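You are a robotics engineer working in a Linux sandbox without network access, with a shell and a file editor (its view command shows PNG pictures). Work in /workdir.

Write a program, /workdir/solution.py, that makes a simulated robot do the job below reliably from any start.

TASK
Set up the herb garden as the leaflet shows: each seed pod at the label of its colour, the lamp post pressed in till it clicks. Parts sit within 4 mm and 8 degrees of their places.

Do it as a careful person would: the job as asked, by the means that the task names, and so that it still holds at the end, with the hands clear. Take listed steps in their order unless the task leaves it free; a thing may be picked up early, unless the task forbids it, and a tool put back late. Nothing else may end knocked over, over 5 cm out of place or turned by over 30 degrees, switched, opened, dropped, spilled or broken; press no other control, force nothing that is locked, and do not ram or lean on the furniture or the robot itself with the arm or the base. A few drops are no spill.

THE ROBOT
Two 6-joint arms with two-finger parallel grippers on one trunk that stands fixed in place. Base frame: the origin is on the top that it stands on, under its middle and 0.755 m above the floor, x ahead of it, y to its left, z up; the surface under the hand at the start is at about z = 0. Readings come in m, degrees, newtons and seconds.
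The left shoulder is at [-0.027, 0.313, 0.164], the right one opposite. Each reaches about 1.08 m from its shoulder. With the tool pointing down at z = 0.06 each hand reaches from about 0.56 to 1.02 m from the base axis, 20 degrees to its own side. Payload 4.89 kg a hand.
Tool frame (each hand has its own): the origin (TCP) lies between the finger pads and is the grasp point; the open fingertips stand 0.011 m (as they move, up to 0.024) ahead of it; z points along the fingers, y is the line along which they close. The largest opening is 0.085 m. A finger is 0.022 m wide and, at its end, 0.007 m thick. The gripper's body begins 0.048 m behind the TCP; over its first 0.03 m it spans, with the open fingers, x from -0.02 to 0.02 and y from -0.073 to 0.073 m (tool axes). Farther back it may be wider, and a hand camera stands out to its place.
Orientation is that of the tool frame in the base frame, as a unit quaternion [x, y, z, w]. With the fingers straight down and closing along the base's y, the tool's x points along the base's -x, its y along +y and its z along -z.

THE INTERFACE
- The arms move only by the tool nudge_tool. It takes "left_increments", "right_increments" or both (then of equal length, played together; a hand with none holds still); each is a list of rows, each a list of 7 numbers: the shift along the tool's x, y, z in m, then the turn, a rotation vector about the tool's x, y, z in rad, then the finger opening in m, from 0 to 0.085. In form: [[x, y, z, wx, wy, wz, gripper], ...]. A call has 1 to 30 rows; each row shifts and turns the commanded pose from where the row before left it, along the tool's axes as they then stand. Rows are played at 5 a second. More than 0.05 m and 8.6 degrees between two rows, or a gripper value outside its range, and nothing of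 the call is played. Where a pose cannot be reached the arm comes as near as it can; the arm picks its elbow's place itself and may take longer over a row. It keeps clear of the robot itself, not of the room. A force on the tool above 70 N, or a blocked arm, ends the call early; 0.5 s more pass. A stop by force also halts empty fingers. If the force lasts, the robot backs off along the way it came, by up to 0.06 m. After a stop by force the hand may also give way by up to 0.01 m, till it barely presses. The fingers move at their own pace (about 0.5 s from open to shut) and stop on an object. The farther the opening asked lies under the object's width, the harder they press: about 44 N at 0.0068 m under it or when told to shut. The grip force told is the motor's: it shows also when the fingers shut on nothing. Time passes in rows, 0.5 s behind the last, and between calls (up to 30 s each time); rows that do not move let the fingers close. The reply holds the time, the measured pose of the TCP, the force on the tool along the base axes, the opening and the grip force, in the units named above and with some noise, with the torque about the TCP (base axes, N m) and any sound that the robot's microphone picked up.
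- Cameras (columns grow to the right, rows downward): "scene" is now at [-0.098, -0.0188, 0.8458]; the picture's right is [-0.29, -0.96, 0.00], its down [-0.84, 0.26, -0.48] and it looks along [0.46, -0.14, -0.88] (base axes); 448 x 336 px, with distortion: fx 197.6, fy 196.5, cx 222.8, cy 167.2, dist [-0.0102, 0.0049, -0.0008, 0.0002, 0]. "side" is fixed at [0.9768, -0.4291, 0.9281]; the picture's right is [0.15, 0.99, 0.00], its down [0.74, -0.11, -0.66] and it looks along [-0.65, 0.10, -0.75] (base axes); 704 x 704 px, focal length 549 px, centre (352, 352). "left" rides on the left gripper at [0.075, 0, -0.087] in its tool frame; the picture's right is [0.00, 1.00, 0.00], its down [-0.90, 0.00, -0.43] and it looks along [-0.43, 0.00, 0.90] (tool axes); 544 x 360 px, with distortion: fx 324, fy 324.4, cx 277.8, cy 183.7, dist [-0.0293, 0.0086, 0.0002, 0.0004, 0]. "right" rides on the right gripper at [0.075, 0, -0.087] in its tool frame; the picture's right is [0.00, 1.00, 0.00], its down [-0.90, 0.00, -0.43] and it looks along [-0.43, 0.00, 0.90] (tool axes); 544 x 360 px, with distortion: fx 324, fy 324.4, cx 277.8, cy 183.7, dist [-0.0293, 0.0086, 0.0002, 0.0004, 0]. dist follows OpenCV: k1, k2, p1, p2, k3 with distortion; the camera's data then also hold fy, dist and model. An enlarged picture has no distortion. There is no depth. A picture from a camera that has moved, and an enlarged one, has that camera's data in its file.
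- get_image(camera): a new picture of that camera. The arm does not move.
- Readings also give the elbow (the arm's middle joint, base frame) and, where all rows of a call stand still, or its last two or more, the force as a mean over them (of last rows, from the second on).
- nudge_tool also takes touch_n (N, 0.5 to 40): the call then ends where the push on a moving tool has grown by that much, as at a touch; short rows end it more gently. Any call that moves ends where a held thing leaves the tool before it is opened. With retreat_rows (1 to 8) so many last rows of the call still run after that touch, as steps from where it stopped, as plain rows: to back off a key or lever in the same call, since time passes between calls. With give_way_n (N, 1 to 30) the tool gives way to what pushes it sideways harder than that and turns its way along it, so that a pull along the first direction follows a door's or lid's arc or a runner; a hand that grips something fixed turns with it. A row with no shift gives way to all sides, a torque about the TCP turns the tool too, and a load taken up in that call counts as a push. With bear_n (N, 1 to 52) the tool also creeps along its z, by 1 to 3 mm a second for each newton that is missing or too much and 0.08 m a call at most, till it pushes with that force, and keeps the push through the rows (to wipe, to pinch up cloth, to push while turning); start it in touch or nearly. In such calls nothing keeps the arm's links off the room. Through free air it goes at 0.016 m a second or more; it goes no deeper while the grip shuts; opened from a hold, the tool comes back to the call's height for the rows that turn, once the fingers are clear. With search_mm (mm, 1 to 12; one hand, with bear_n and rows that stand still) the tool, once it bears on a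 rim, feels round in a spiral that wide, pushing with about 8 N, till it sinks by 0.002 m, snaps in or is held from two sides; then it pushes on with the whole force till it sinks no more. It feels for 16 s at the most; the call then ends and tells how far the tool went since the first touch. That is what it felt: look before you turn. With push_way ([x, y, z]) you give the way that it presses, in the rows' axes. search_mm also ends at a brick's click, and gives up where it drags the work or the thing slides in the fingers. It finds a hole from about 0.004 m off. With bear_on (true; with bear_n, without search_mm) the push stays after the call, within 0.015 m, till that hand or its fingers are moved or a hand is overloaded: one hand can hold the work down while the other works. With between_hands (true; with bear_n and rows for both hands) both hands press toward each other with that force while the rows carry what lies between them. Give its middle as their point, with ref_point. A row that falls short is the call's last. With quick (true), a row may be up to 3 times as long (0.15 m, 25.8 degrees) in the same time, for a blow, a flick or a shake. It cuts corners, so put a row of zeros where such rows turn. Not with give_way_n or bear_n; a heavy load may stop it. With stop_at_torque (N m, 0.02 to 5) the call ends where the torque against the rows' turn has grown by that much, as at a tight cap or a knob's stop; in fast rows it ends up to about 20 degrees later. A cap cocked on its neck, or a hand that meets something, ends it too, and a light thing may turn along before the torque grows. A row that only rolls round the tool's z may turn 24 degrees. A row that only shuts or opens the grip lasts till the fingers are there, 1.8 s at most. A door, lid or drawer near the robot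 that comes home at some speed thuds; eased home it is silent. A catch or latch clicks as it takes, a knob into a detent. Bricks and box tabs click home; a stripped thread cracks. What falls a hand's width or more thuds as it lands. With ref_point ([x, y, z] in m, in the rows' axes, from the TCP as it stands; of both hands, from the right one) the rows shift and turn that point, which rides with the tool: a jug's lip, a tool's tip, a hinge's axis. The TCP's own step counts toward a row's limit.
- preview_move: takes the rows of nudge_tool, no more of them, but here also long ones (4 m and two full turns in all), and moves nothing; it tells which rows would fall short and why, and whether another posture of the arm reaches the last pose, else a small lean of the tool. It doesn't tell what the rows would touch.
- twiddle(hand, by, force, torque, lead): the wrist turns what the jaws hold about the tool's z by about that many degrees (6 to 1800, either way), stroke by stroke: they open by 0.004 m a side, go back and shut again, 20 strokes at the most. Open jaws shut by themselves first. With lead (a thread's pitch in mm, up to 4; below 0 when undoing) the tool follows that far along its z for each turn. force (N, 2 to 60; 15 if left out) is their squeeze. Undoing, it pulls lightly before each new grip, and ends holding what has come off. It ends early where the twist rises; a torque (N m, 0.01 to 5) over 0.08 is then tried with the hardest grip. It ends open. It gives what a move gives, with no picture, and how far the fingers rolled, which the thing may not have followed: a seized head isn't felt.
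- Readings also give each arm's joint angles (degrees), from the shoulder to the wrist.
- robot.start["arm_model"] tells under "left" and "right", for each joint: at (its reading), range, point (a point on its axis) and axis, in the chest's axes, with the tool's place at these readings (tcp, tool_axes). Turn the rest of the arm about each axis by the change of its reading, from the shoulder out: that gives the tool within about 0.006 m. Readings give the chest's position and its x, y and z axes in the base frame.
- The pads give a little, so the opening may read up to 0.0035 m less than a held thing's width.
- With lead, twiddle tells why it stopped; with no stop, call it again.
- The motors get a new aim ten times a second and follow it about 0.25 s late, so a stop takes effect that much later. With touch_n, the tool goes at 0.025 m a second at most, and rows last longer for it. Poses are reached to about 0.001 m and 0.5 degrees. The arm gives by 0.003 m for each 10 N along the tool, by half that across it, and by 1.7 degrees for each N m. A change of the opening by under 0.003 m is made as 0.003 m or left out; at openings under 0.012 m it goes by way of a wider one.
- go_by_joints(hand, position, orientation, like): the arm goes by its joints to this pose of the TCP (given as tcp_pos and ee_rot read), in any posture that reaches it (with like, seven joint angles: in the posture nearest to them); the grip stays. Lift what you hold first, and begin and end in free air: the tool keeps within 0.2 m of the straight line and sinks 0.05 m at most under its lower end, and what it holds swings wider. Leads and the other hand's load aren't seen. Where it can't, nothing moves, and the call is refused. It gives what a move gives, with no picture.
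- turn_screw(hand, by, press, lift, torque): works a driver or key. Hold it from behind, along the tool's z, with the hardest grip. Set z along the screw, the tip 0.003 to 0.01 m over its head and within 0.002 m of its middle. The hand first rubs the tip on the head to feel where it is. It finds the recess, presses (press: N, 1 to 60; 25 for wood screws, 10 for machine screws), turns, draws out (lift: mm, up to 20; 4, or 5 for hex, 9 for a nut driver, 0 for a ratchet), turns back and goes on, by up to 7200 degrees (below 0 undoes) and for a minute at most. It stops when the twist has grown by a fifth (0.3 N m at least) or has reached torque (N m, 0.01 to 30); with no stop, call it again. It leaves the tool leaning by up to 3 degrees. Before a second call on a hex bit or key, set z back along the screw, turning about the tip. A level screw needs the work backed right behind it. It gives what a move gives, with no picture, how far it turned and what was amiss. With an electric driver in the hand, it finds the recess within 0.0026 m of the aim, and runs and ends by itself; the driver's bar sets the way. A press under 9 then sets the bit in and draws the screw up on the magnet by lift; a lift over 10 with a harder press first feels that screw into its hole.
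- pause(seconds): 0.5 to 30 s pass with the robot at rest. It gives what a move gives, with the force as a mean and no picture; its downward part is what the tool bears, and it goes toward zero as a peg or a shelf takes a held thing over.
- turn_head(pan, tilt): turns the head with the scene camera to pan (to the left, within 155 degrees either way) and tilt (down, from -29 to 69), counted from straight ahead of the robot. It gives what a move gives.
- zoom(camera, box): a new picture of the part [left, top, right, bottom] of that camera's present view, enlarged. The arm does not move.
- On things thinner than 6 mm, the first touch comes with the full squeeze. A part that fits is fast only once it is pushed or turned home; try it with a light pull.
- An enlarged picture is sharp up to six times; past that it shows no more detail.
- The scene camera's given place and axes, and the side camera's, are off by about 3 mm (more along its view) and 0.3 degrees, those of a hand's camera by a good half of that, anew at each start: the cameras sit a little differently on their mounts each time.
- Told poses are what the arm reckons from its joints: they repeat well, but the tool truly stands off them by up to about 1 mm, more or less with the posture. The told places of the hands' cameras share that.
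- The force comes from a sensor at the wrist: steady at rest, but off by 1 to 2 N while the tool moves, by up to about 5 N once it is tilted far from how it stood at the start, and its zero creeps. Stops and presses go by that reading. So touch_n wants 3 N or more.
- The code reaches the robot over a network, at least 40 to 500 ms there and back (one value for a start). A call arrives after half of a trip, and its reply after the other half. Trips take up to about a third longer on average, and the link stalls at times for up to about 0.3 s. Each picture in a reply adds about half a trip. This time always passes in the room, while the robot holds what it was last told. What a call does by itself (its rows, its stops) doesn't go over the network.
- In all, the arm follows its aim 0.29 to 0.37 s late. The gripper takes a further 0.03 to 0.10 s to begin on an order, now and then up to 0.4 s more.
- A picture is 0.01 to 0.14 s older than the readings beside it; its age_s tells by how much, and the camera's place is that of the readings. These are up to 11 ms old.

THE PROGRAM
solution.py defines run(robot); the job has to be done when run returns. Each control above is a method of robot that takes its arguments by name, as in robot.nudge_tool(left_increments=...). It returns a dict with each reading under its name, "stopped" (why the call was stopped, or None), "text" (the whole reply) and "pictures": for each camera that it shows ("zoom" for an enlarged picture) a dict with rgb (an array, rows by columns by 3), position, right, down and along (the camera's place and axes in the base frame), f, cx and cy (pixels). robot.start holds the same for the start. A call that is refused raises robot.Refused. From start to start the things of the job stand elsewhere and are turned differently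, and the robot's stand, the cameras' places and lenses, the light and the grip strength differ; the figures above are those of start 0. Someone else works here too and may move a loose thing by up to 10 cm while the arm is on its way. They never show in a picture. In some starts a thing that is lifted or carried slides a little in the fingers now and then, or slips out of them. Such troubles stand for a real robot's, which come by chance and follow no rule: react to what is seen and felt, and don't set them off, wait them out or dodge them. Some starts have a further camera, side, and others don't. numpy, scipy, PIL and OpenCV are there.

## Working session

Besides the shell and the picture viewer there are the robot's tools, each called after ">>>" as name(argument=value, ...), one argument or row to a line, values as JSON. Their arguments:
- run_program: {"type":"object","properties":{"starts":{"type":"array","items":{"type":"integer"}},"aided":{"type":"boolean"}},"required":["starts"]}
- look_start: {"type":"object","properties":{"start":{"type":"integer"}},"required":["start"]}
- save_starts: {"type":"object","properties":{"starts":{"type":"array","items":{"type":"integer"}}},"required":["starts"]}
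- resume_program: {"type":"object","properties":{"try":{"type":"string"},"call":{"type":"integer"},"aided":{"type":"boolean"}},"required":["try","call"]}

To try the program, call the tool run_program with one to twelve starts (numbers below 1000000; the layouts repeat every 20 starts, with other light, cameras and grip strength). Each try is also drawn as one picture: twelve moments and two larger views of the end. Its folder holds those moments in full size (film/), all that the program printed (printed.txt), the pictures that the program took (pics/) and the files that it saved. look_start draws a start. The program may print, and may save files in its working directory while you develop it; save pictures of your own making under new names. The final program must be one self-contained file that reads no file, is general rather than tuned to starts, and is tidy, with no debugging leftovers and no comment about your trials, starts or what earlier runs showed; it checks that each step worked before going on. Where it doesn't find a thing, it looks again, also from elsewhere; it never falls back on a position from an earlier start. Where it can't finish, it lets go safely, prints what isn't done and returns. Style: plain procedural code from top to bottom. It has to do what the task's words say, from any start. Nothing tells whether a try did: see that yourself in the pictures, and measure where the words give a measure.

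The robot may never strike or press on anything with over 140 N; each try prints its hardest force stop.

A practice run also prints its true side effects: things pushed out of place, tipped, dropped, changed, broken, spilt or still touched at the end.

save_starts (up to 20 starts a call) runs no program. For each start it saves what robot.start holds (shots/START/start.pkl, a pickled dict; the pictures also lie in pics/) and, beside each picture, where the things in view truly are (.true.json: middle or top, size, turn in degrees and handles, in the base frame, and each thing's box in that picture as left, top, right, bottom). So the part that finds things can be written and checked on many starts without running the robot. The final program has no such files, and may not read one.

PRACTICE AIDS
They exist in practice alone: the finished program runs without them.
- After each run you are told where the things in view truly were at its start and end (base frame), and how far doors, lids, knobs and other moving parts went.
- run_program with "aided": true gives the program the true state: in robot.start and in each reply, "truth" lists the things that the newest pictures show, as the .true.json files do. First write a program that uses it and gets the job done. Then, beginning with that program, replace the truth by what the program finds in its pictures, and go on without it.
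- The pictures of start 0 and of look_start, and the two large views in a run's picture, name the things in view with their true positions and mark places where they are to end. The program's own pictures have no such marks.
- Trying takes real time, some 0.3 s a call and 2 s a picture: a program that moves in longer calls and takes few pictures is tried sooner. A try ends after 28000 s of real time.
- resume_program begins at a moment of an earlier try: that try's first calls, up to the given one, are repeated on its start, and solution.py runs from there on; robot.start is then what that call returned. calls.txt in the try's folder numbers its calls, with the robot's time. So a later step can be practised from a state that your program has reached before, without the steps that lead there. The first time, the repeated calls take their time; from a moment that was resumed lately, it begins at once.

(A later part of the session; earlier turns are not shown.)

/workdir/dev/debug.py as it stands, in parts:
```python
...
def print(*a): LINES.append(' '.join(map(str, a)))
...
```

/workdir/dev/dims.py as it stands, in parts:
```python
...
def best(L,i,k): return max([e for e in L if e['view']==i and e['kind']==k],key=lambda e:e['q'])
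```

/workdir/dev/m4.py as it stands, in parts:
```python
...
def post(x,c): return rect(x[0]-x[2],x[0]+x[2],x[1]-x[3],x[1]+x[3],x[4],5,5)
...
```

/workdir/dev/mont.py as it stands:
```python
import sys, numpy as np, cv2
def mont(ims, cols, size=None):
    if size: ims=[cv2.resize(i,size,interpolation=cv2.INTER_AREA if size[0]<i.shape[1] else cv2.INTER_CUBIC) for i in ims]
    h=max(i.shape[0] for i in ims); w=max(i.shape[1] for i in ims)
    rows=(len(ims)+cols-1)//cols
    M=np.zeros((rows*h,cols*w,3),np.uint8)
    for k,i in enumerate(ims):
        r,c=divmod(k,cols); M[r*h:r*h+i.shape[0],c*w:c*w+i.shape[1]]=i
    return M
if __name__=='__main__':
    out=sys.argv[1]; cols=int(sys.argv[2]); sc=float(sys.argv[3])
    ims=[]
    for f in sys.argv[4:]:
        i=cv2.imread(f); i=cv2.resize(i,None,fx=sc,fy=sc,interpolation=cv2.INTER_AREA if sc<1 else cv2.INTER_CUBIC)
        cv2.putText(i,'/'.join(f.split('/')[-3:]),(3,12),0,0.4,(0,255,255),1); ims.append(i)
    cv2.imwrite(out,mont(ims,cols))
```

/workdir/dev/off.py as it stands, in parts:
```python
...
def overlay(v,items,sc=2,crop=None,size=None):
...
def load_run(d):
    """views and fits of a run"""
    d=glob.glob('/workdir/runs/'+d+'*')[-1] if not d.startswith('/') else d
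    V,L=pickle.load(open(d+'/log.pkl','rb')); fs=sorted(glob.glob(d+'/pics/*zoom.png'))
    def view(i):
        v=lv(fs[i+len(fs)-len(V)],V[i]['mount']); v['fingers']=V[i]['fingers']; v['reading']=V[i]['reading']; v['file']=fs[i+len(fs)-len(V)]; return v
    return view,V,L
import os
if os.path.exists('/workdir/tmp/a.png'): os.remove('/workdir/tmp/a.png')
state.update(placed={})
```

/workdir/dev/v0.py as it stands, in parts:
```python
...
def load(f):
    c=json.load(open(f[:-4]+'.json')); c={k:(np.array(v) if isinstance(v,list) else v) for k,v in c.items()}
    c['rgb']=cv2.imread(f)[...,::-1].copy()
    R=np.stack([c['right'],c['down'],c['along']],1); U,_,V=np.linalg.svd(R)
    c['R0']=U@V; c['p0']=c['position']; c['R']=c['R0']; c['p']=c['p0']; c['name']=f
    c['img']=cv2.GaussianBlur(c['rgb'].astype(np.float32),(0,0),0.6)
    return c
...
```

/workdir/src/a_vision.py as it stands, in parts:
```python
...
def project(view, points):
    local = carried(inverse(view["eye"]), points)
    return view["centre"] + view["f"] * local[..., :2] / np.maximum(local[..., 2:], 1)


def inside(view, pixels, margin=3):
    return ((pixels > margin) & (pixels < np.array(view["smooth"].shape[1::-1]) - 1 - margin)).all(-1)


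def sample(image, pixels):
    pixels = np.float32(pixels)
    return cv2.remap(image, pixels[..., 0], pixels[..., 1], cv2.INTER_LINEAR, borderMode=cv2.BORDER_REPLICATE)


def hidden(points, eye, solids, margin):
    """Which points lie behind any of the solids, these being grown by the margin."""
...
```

```bash
cd /workdir && cat > dev/show2.py <<'EOF'
# show2.py cols scale RUN:view[:raw] ... 
from off import *
ims=[]; sc=float(sys.argv[2]); cache={}
for a in sys.argv[3:]:
    r,i,*raw=a.split(':'); i=int(i)
    if r not in cache: cache[r]=load_run(r)
    view,V,L=cache[r]; v=view(i); best={}
    for e in L:
        if e['view']==i%len(V) and (e['kind'] not in best or e['q']>=best[e['kind']]['q']-0.03): best[e['kind']]=e
    im=overlay(v,[] if raw else [(k,e['result'],'%s%.2f'%(k[:2],e['q']),e['others']) for k,e in best.items()],sc=sc); cv2.putText(im,'%s v%d t%.0f'%(r,i%len(V),v['reading']['time_s']),(2,14),0,0.5,(0,255,255),1); ims.append(im)
cv2.imwrite('/workdir/tmp/a.png',mont(ims,int(sys.argv[1])))
EOF
python3 dev/show2.py 2 1.25 016_start1:12 016_start6:12 016_start0:12 016_start9:12; grep -h -A7 '^deck' runs/016_start{3,9,10}/log.txt | grep 'garden'
```

```text
  . garden [-0.    0.3  -0.    0.    0.    0.26] 0.55 (v12 t104)
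  . garden [-8.14 -0.52 -0.    0.   -0.    0.06] 0.55 (v12 t102)
  . garden [ 0.   -0.41 -0.    0.    0.    0.19] 0.63 (v12 t97)
```

View /workdir/tmp/a.png

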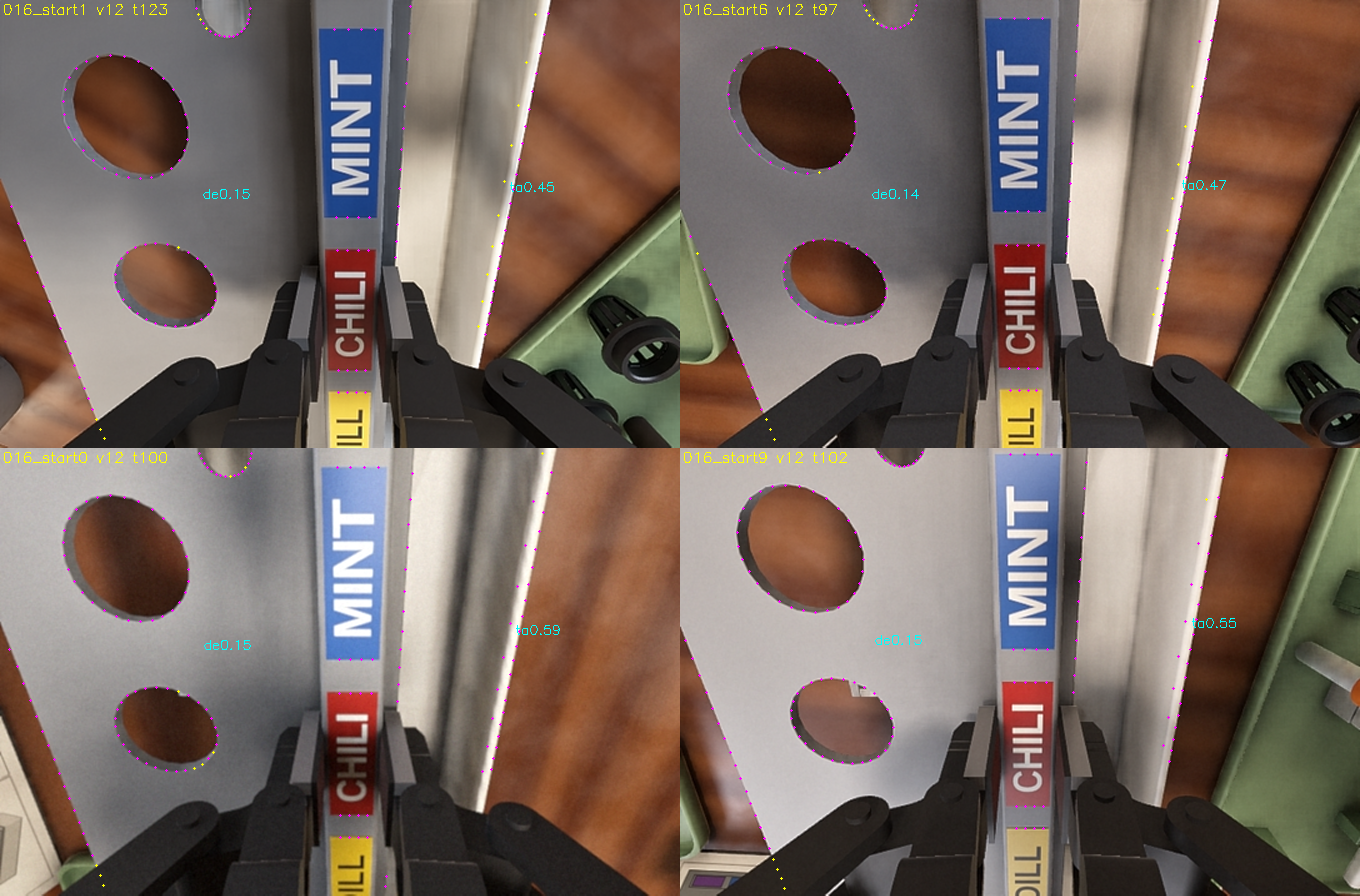

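```bash
cd /workdir && python3 dev/show2.py 2 1.25 016_start0:93 016_start3:89 016_start3:90 016_start0:92
```

```text
(no output)
```

View /workdir/tmp/a.png

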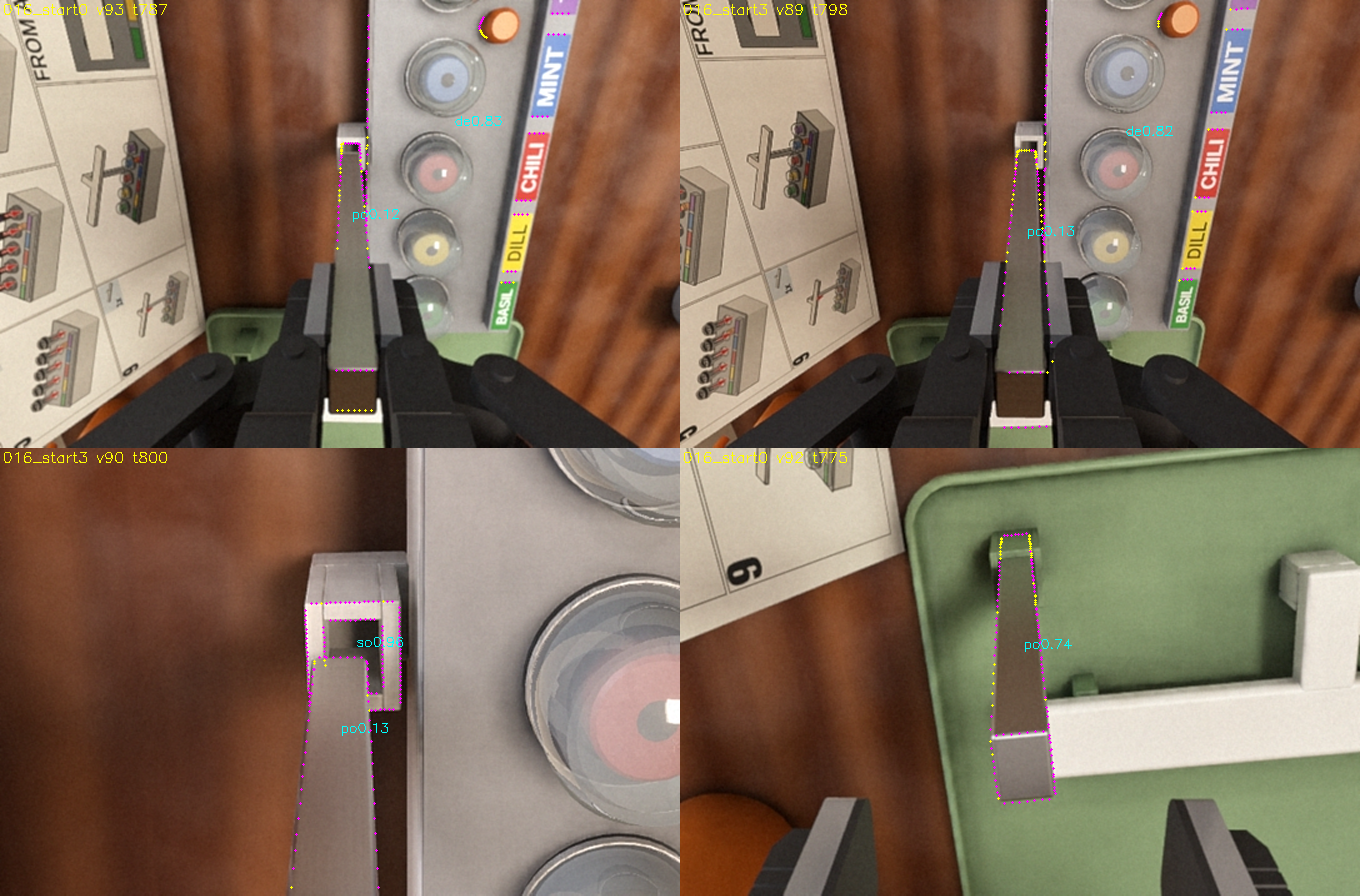

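```bash
cd /workdir
python3 dev/show2.py 2 1.25 016_start0:24:raw 016_start0:25:raw 015_start0:49:raw 015_start9:60:raw; cat dev/t16.py | head -50
```

```text
from dims import *
d=pickle.load(open('/workdir/runs/015_start6/cp_pod1.pkl','rb')); state.update(d); state['far']=503
view,V,L=load_run('015_start6'); state['reading']=V[57]['reading']
reachable=lambda h,t:(rows_through(h,t,130,45,0) and True)
state['loose']['right']=f=standing_in(view(57),'right',[])
for p,st in ((f[2],STEPS[9]),(f[0],STEPS[10])):
    t=time.time(); g,e=plan('right',p,goal_of(st)); held=inverse(g['hand'])
    w=low_way('right',p,held,p['frame']@g['hand'],raised(e,51)@g['hand']); print(np.array([(x@held)[:3,3] for x in w]),time.time()-t,short_of_seat(g,held),hover_height(p,g))
```

View /workdir/tmp/a.png

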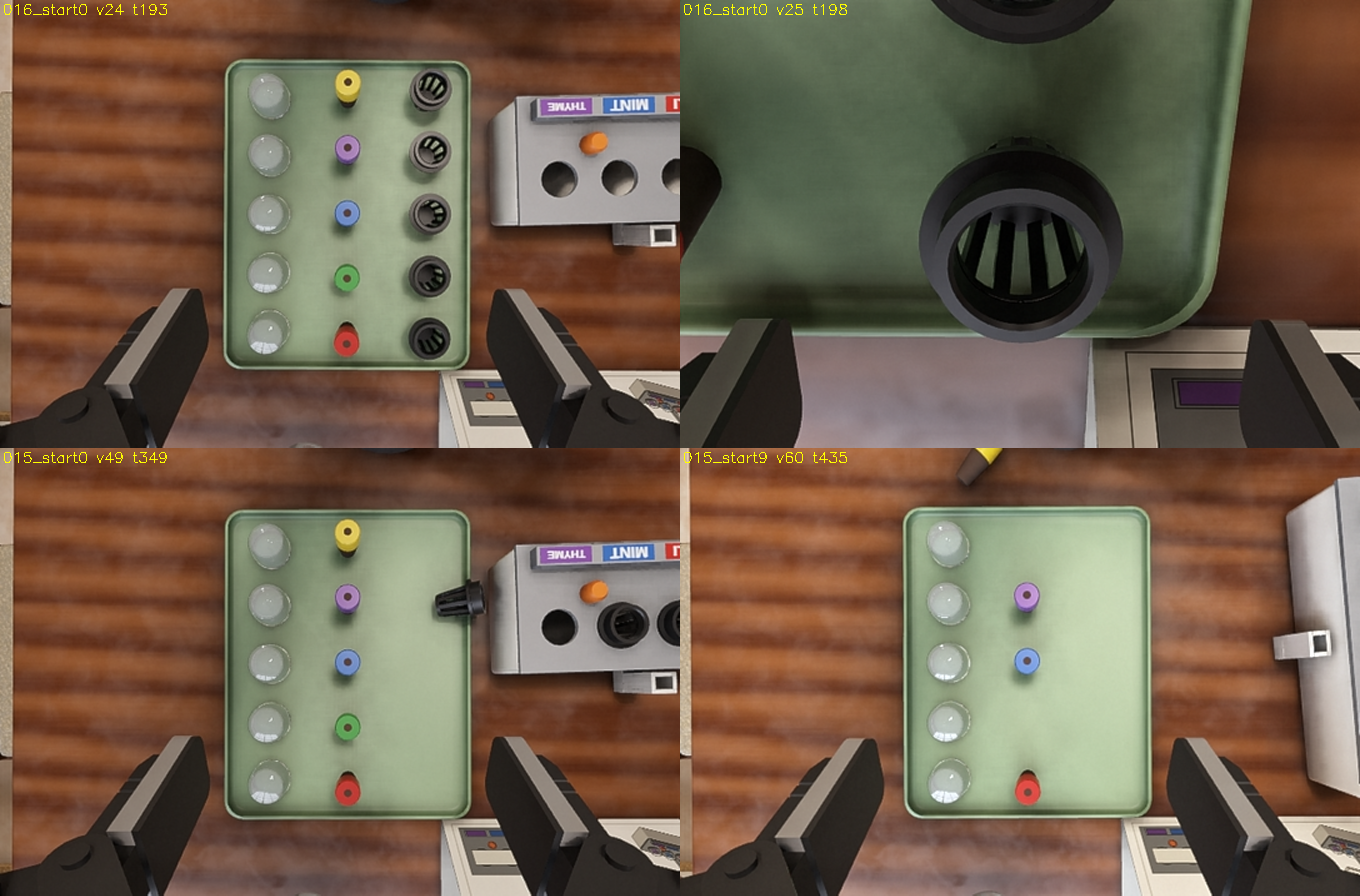

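```bash
cd /workdir && cat > dev/t17.py <<'EOF'
from off import *
view,V,L=load_run('016_start0')
from v0 import *  if False else None
EOF
cat > dev/t17.py <<'EOF'
import off
from off import *
view,V,L=load_run('016_start0')
# for the tray's +y edge and +x edge: profile of colour along a line at z=0, seen from several views
for i in (24,25,29,33,37,41,66,70):
    v=view(i); eye=v['eye'][:3,3]; out=[]
    for axis,(lo,hi),others in ((1,(-345,-300),np.arange(230,530,10)),(0,(530,580),np.arange(-580,-370,10)),(1,(-630,-585),np.arange(230,530,10))):
        s=np.arange(lo,hi,0.25); prof=[]
        for o in others:
            P=np.zeros((len(s),3)); P[:,axis]=s; P[:,1-axis]=o
            u=project(v,P)
            if inside(v,u).all() and not hidden(P,eye,v['fingers'],3).any():
                c=sample(v['smooth'],u[None])[0]; prof.append(c[:,1]/(c[:,0]+1))
        if len(prof)>1:
            p=np.median(prof,0); g=abs(np.gradient(p)); e=s[g.argmax()]; out.append((axis,e,round((e-eye[axis])/eye[2],2)))
    print(i,eye,out)
EOF
python3 dev/t17.py
```

```text
24 [ 391.17 -464.7   448.27] [(1, np.float64(-324.25), np.float64(0.31)), (0, np.float64(551.25), np.float64(0.36)), (1, np.float64(-606.0), np.float64(-0.32))]
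25 [ 429.85 -379.61  186.15] [(1, np.float64(-325.0), np.float64(0.29)), (0, np.float64(555.75), np.float64(0.68))]
29 [ 366.35 -379.22  186.35] [(1, np.float64(-325.0), np.float64(0.29))]
33 [ 311.4  -342.33  187.15] [(1, np.float64(-328.5), np.float64(0.07))]
37 [ 257.67 -392.3   197.35] [(1, np.float64(-324.0), np.float64(0.35))]
41 [ 216.56 -360.88  204.39] [(1, np.float64(-327.5), np.float64(0.16))]
66 [ 429.95 -550.61  175.25] [(0, np.float64(556.5), np.float64(0.72)), (1, np.float64(-604.75), np.float64(-0.31))]
70 [ 366.05 -549.71  174.95] [(1, np.float64(-604.75), np.float64(-0.31))]
```

```bash
cd /workdir && for f in runs/01[45]_start*/log.txt runs/014_start*/printed.txt; do awk -v f=$f '/^[a-z]/{k=$1} /in hand/{ gsub(/[][]/," "); a=$4;b=$6;c=$8; if (a*a+b*b>4 || c*c>2) print f,k,$0}' $f; done | cut -c1-200 | head -40; grep -h 'left the tool' runs/01[45]_start*/log.txt runs/014_start*/printed.txt | cut -c1-120
```

```text
runs/014_start1/printed.txt circulator   . in hand   0.12  0.41 -0.09 -0.15  1.6  -0.15   0.74 0.73 0.57 0.67  (v7)
runs/014_start3/printed.txt circulator   . in hand  -0.81 -0.16 -1.2  -0.15  2.52  0.07   0.77 0.79 0.83 0.71  (v8)
runs/014_start3/printed.txt lost   . in hand   0.98  0.05  4.45 -0.4   0.01 -0.15   0.73 0.78 0.78 0.78  (v15)
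runs/014_start6/printed.txt deck   . in hand   0.84  0.87  5.83 -0.46  0.28  0.16   0.15 0.82 0.82 0.82  (v16)
    [right t=297] [ 312.8 -379.3  177.8] [0.1, 0.0, 0.3] stopped in row 4 (right hand): the held thing left the tool; th
    [left t=53] [249.5  67.1  79.9] [0.6, 0.4, -0.2] stopped in row 4 (left hand): the held thing left the tool; the com
    [right t=430] [ 298.1 -420.8  198.5] [-1.0, -0.1, -1.0] heard: thud | stopped in row 8 (right hand): the held thing 
    [left t=90] [357.  295.1  69. ] [-0.3, -0.1, -0.4] stopped in row 1 (left hand): the held thing left the tool; the c
    [left t=122] [ 392.7 -250.5  359.5] [0.1, 1.9, -0.9] heard: thud | stopped in row 7 (left hand): the held thing left
```

```bash
cd /workdir && cp -r src src_v3
python3 - <<'EOF'
import pickle,numpy as np
np.set_printoptions(precision=0,suppress=True)
s=pickle.load(open('/workdir/shots/0/start.pkl','rb'))
for h in ('left','right'):
    m=s['arm_model'][h]; print(h,s[h+'_tcp_pos'])
    for p,a,r in zip(m['point'],m['axis'],m['range']): print(1000*np.add(p,s['chest position']),np.round(a,2).tolist(),r)
EOF
```

```text
left [0.4671, -0.0866, 0.2922]
[ 60. 420. 164.] [0.0, 0.0, -1.0] [-170.0, 170.0]
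[-27. 313. 164.] [0.63, 0.77, 0.0] [-95.0, 112.0]
[-27. 313. 164.] [0.0, 0.0, 0.0] [0.0, 0.0]
[168. 322. 563.] [0.63, 0.77, 0.0] [2.0, 164.0]
[470.  75. 534.] [-0.63, -0.77, 0.0] [-66.0, 273.0]
[390. -23. 534.] [0.77, -0.63, 0.0] [-170.0, 170.0]
[467. -87. 434.] [-0.0, 0.0, 1.0] [-175.0, 175.0]
right [0.1731, -0.814, 0.2772]
[  60. -420.  164.] [0.0, 0.0, 1.0] [-170.0, 170.0]
[ 198. -428.  164.] [1.0, -0.05, 0.0] [-95.0, 112.0]
[ 198. -428.  164.] [0.0, 0.0, 0.0] [0.0, 0.0]
[  72. -321.  577.] [1.0, -0.05, 0.0] [2.0, 164.0]
[  51. -708.  520.] [-1.0, 0.05, 0.0] [-66.0, 273.0]
[ 178. -715.  520.] [0.05, 1.0, 0.0] [-170.0, 170.0]
[ 173. -814.  419.] [0.0, 0.0, -1.0] [-175.0, 175.0]
```

```bash
cd /workdir; ls; cat build.sh; cat resume.sh; wc -l src/*.py dev/*.py
```

```text
__pycache__
build.sh
dev
pics
resume.sh
runs
shots
solution.py
src
src_v1
src_v2
src_v3
start0
tmp
#!/bin/bash
# ./build.sh [clean | extra dev file]  ; lines ending in '# dbg' are dropped from the clean build
cd /workdir
if [ "$1" = clean ]; then cat src/[a-z]_*.py | grep -v '# dbg$' > solution.py
else cat src/[a-z]_*.py $1 dev/debug.py > solution.py; fi
python3 -m py_compile solution.py
#!/bin/bash
# ./resume.sh RUNDIR checkpoint [task] : build with embedded state and tell the call number
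cd /workdir; ./build.sh $3
echo "RESUME = '$(base64 -w0 runs/$1/cp_$2.pkl)'" >> solution.py
grep "CP" runs/$1/log.txt | tr -d ' ' | grep "CP$2t"
   424 src/a_vision.py
   144 src/b_motion.py
   298 src/c_task.py
   388 src/d_work.py
    35 dev/debug.py
    23 dev/dims.py
    46 dev/e1.py
   410 dev/e_task.py
    57 dev/lib0.py
    24 dev/m1.py
    33 dev/m2.py
    16 dev/m3.py
    29 dev/m4.py
    18 dev/m5.py
    16 dev/mont.py
    38 dev/off.py
     9 dev/show.py
    11 dev/show2.py
     9 dev/survey_task.py
    10 dev/t1.py
    49 dev/t10.py
     9 dev/t11.py
    15 dev/t12.py
     9 dev/t13.py
    27 dev/t14.py
     6 dev/t15.py
     8 dev/t16.py
    16 dev/t17.py
    23 dev/t2.py
    14 dev/t3.py
    25 dev/t4.py
    10 dev/t5.py
    25 dev/t6.py
    20 dev/t7.py
    17 dev/t8.py
     6 dev/t9.py
    88 dev/v0.py
    11 dev/x1.py
  2416 total
```

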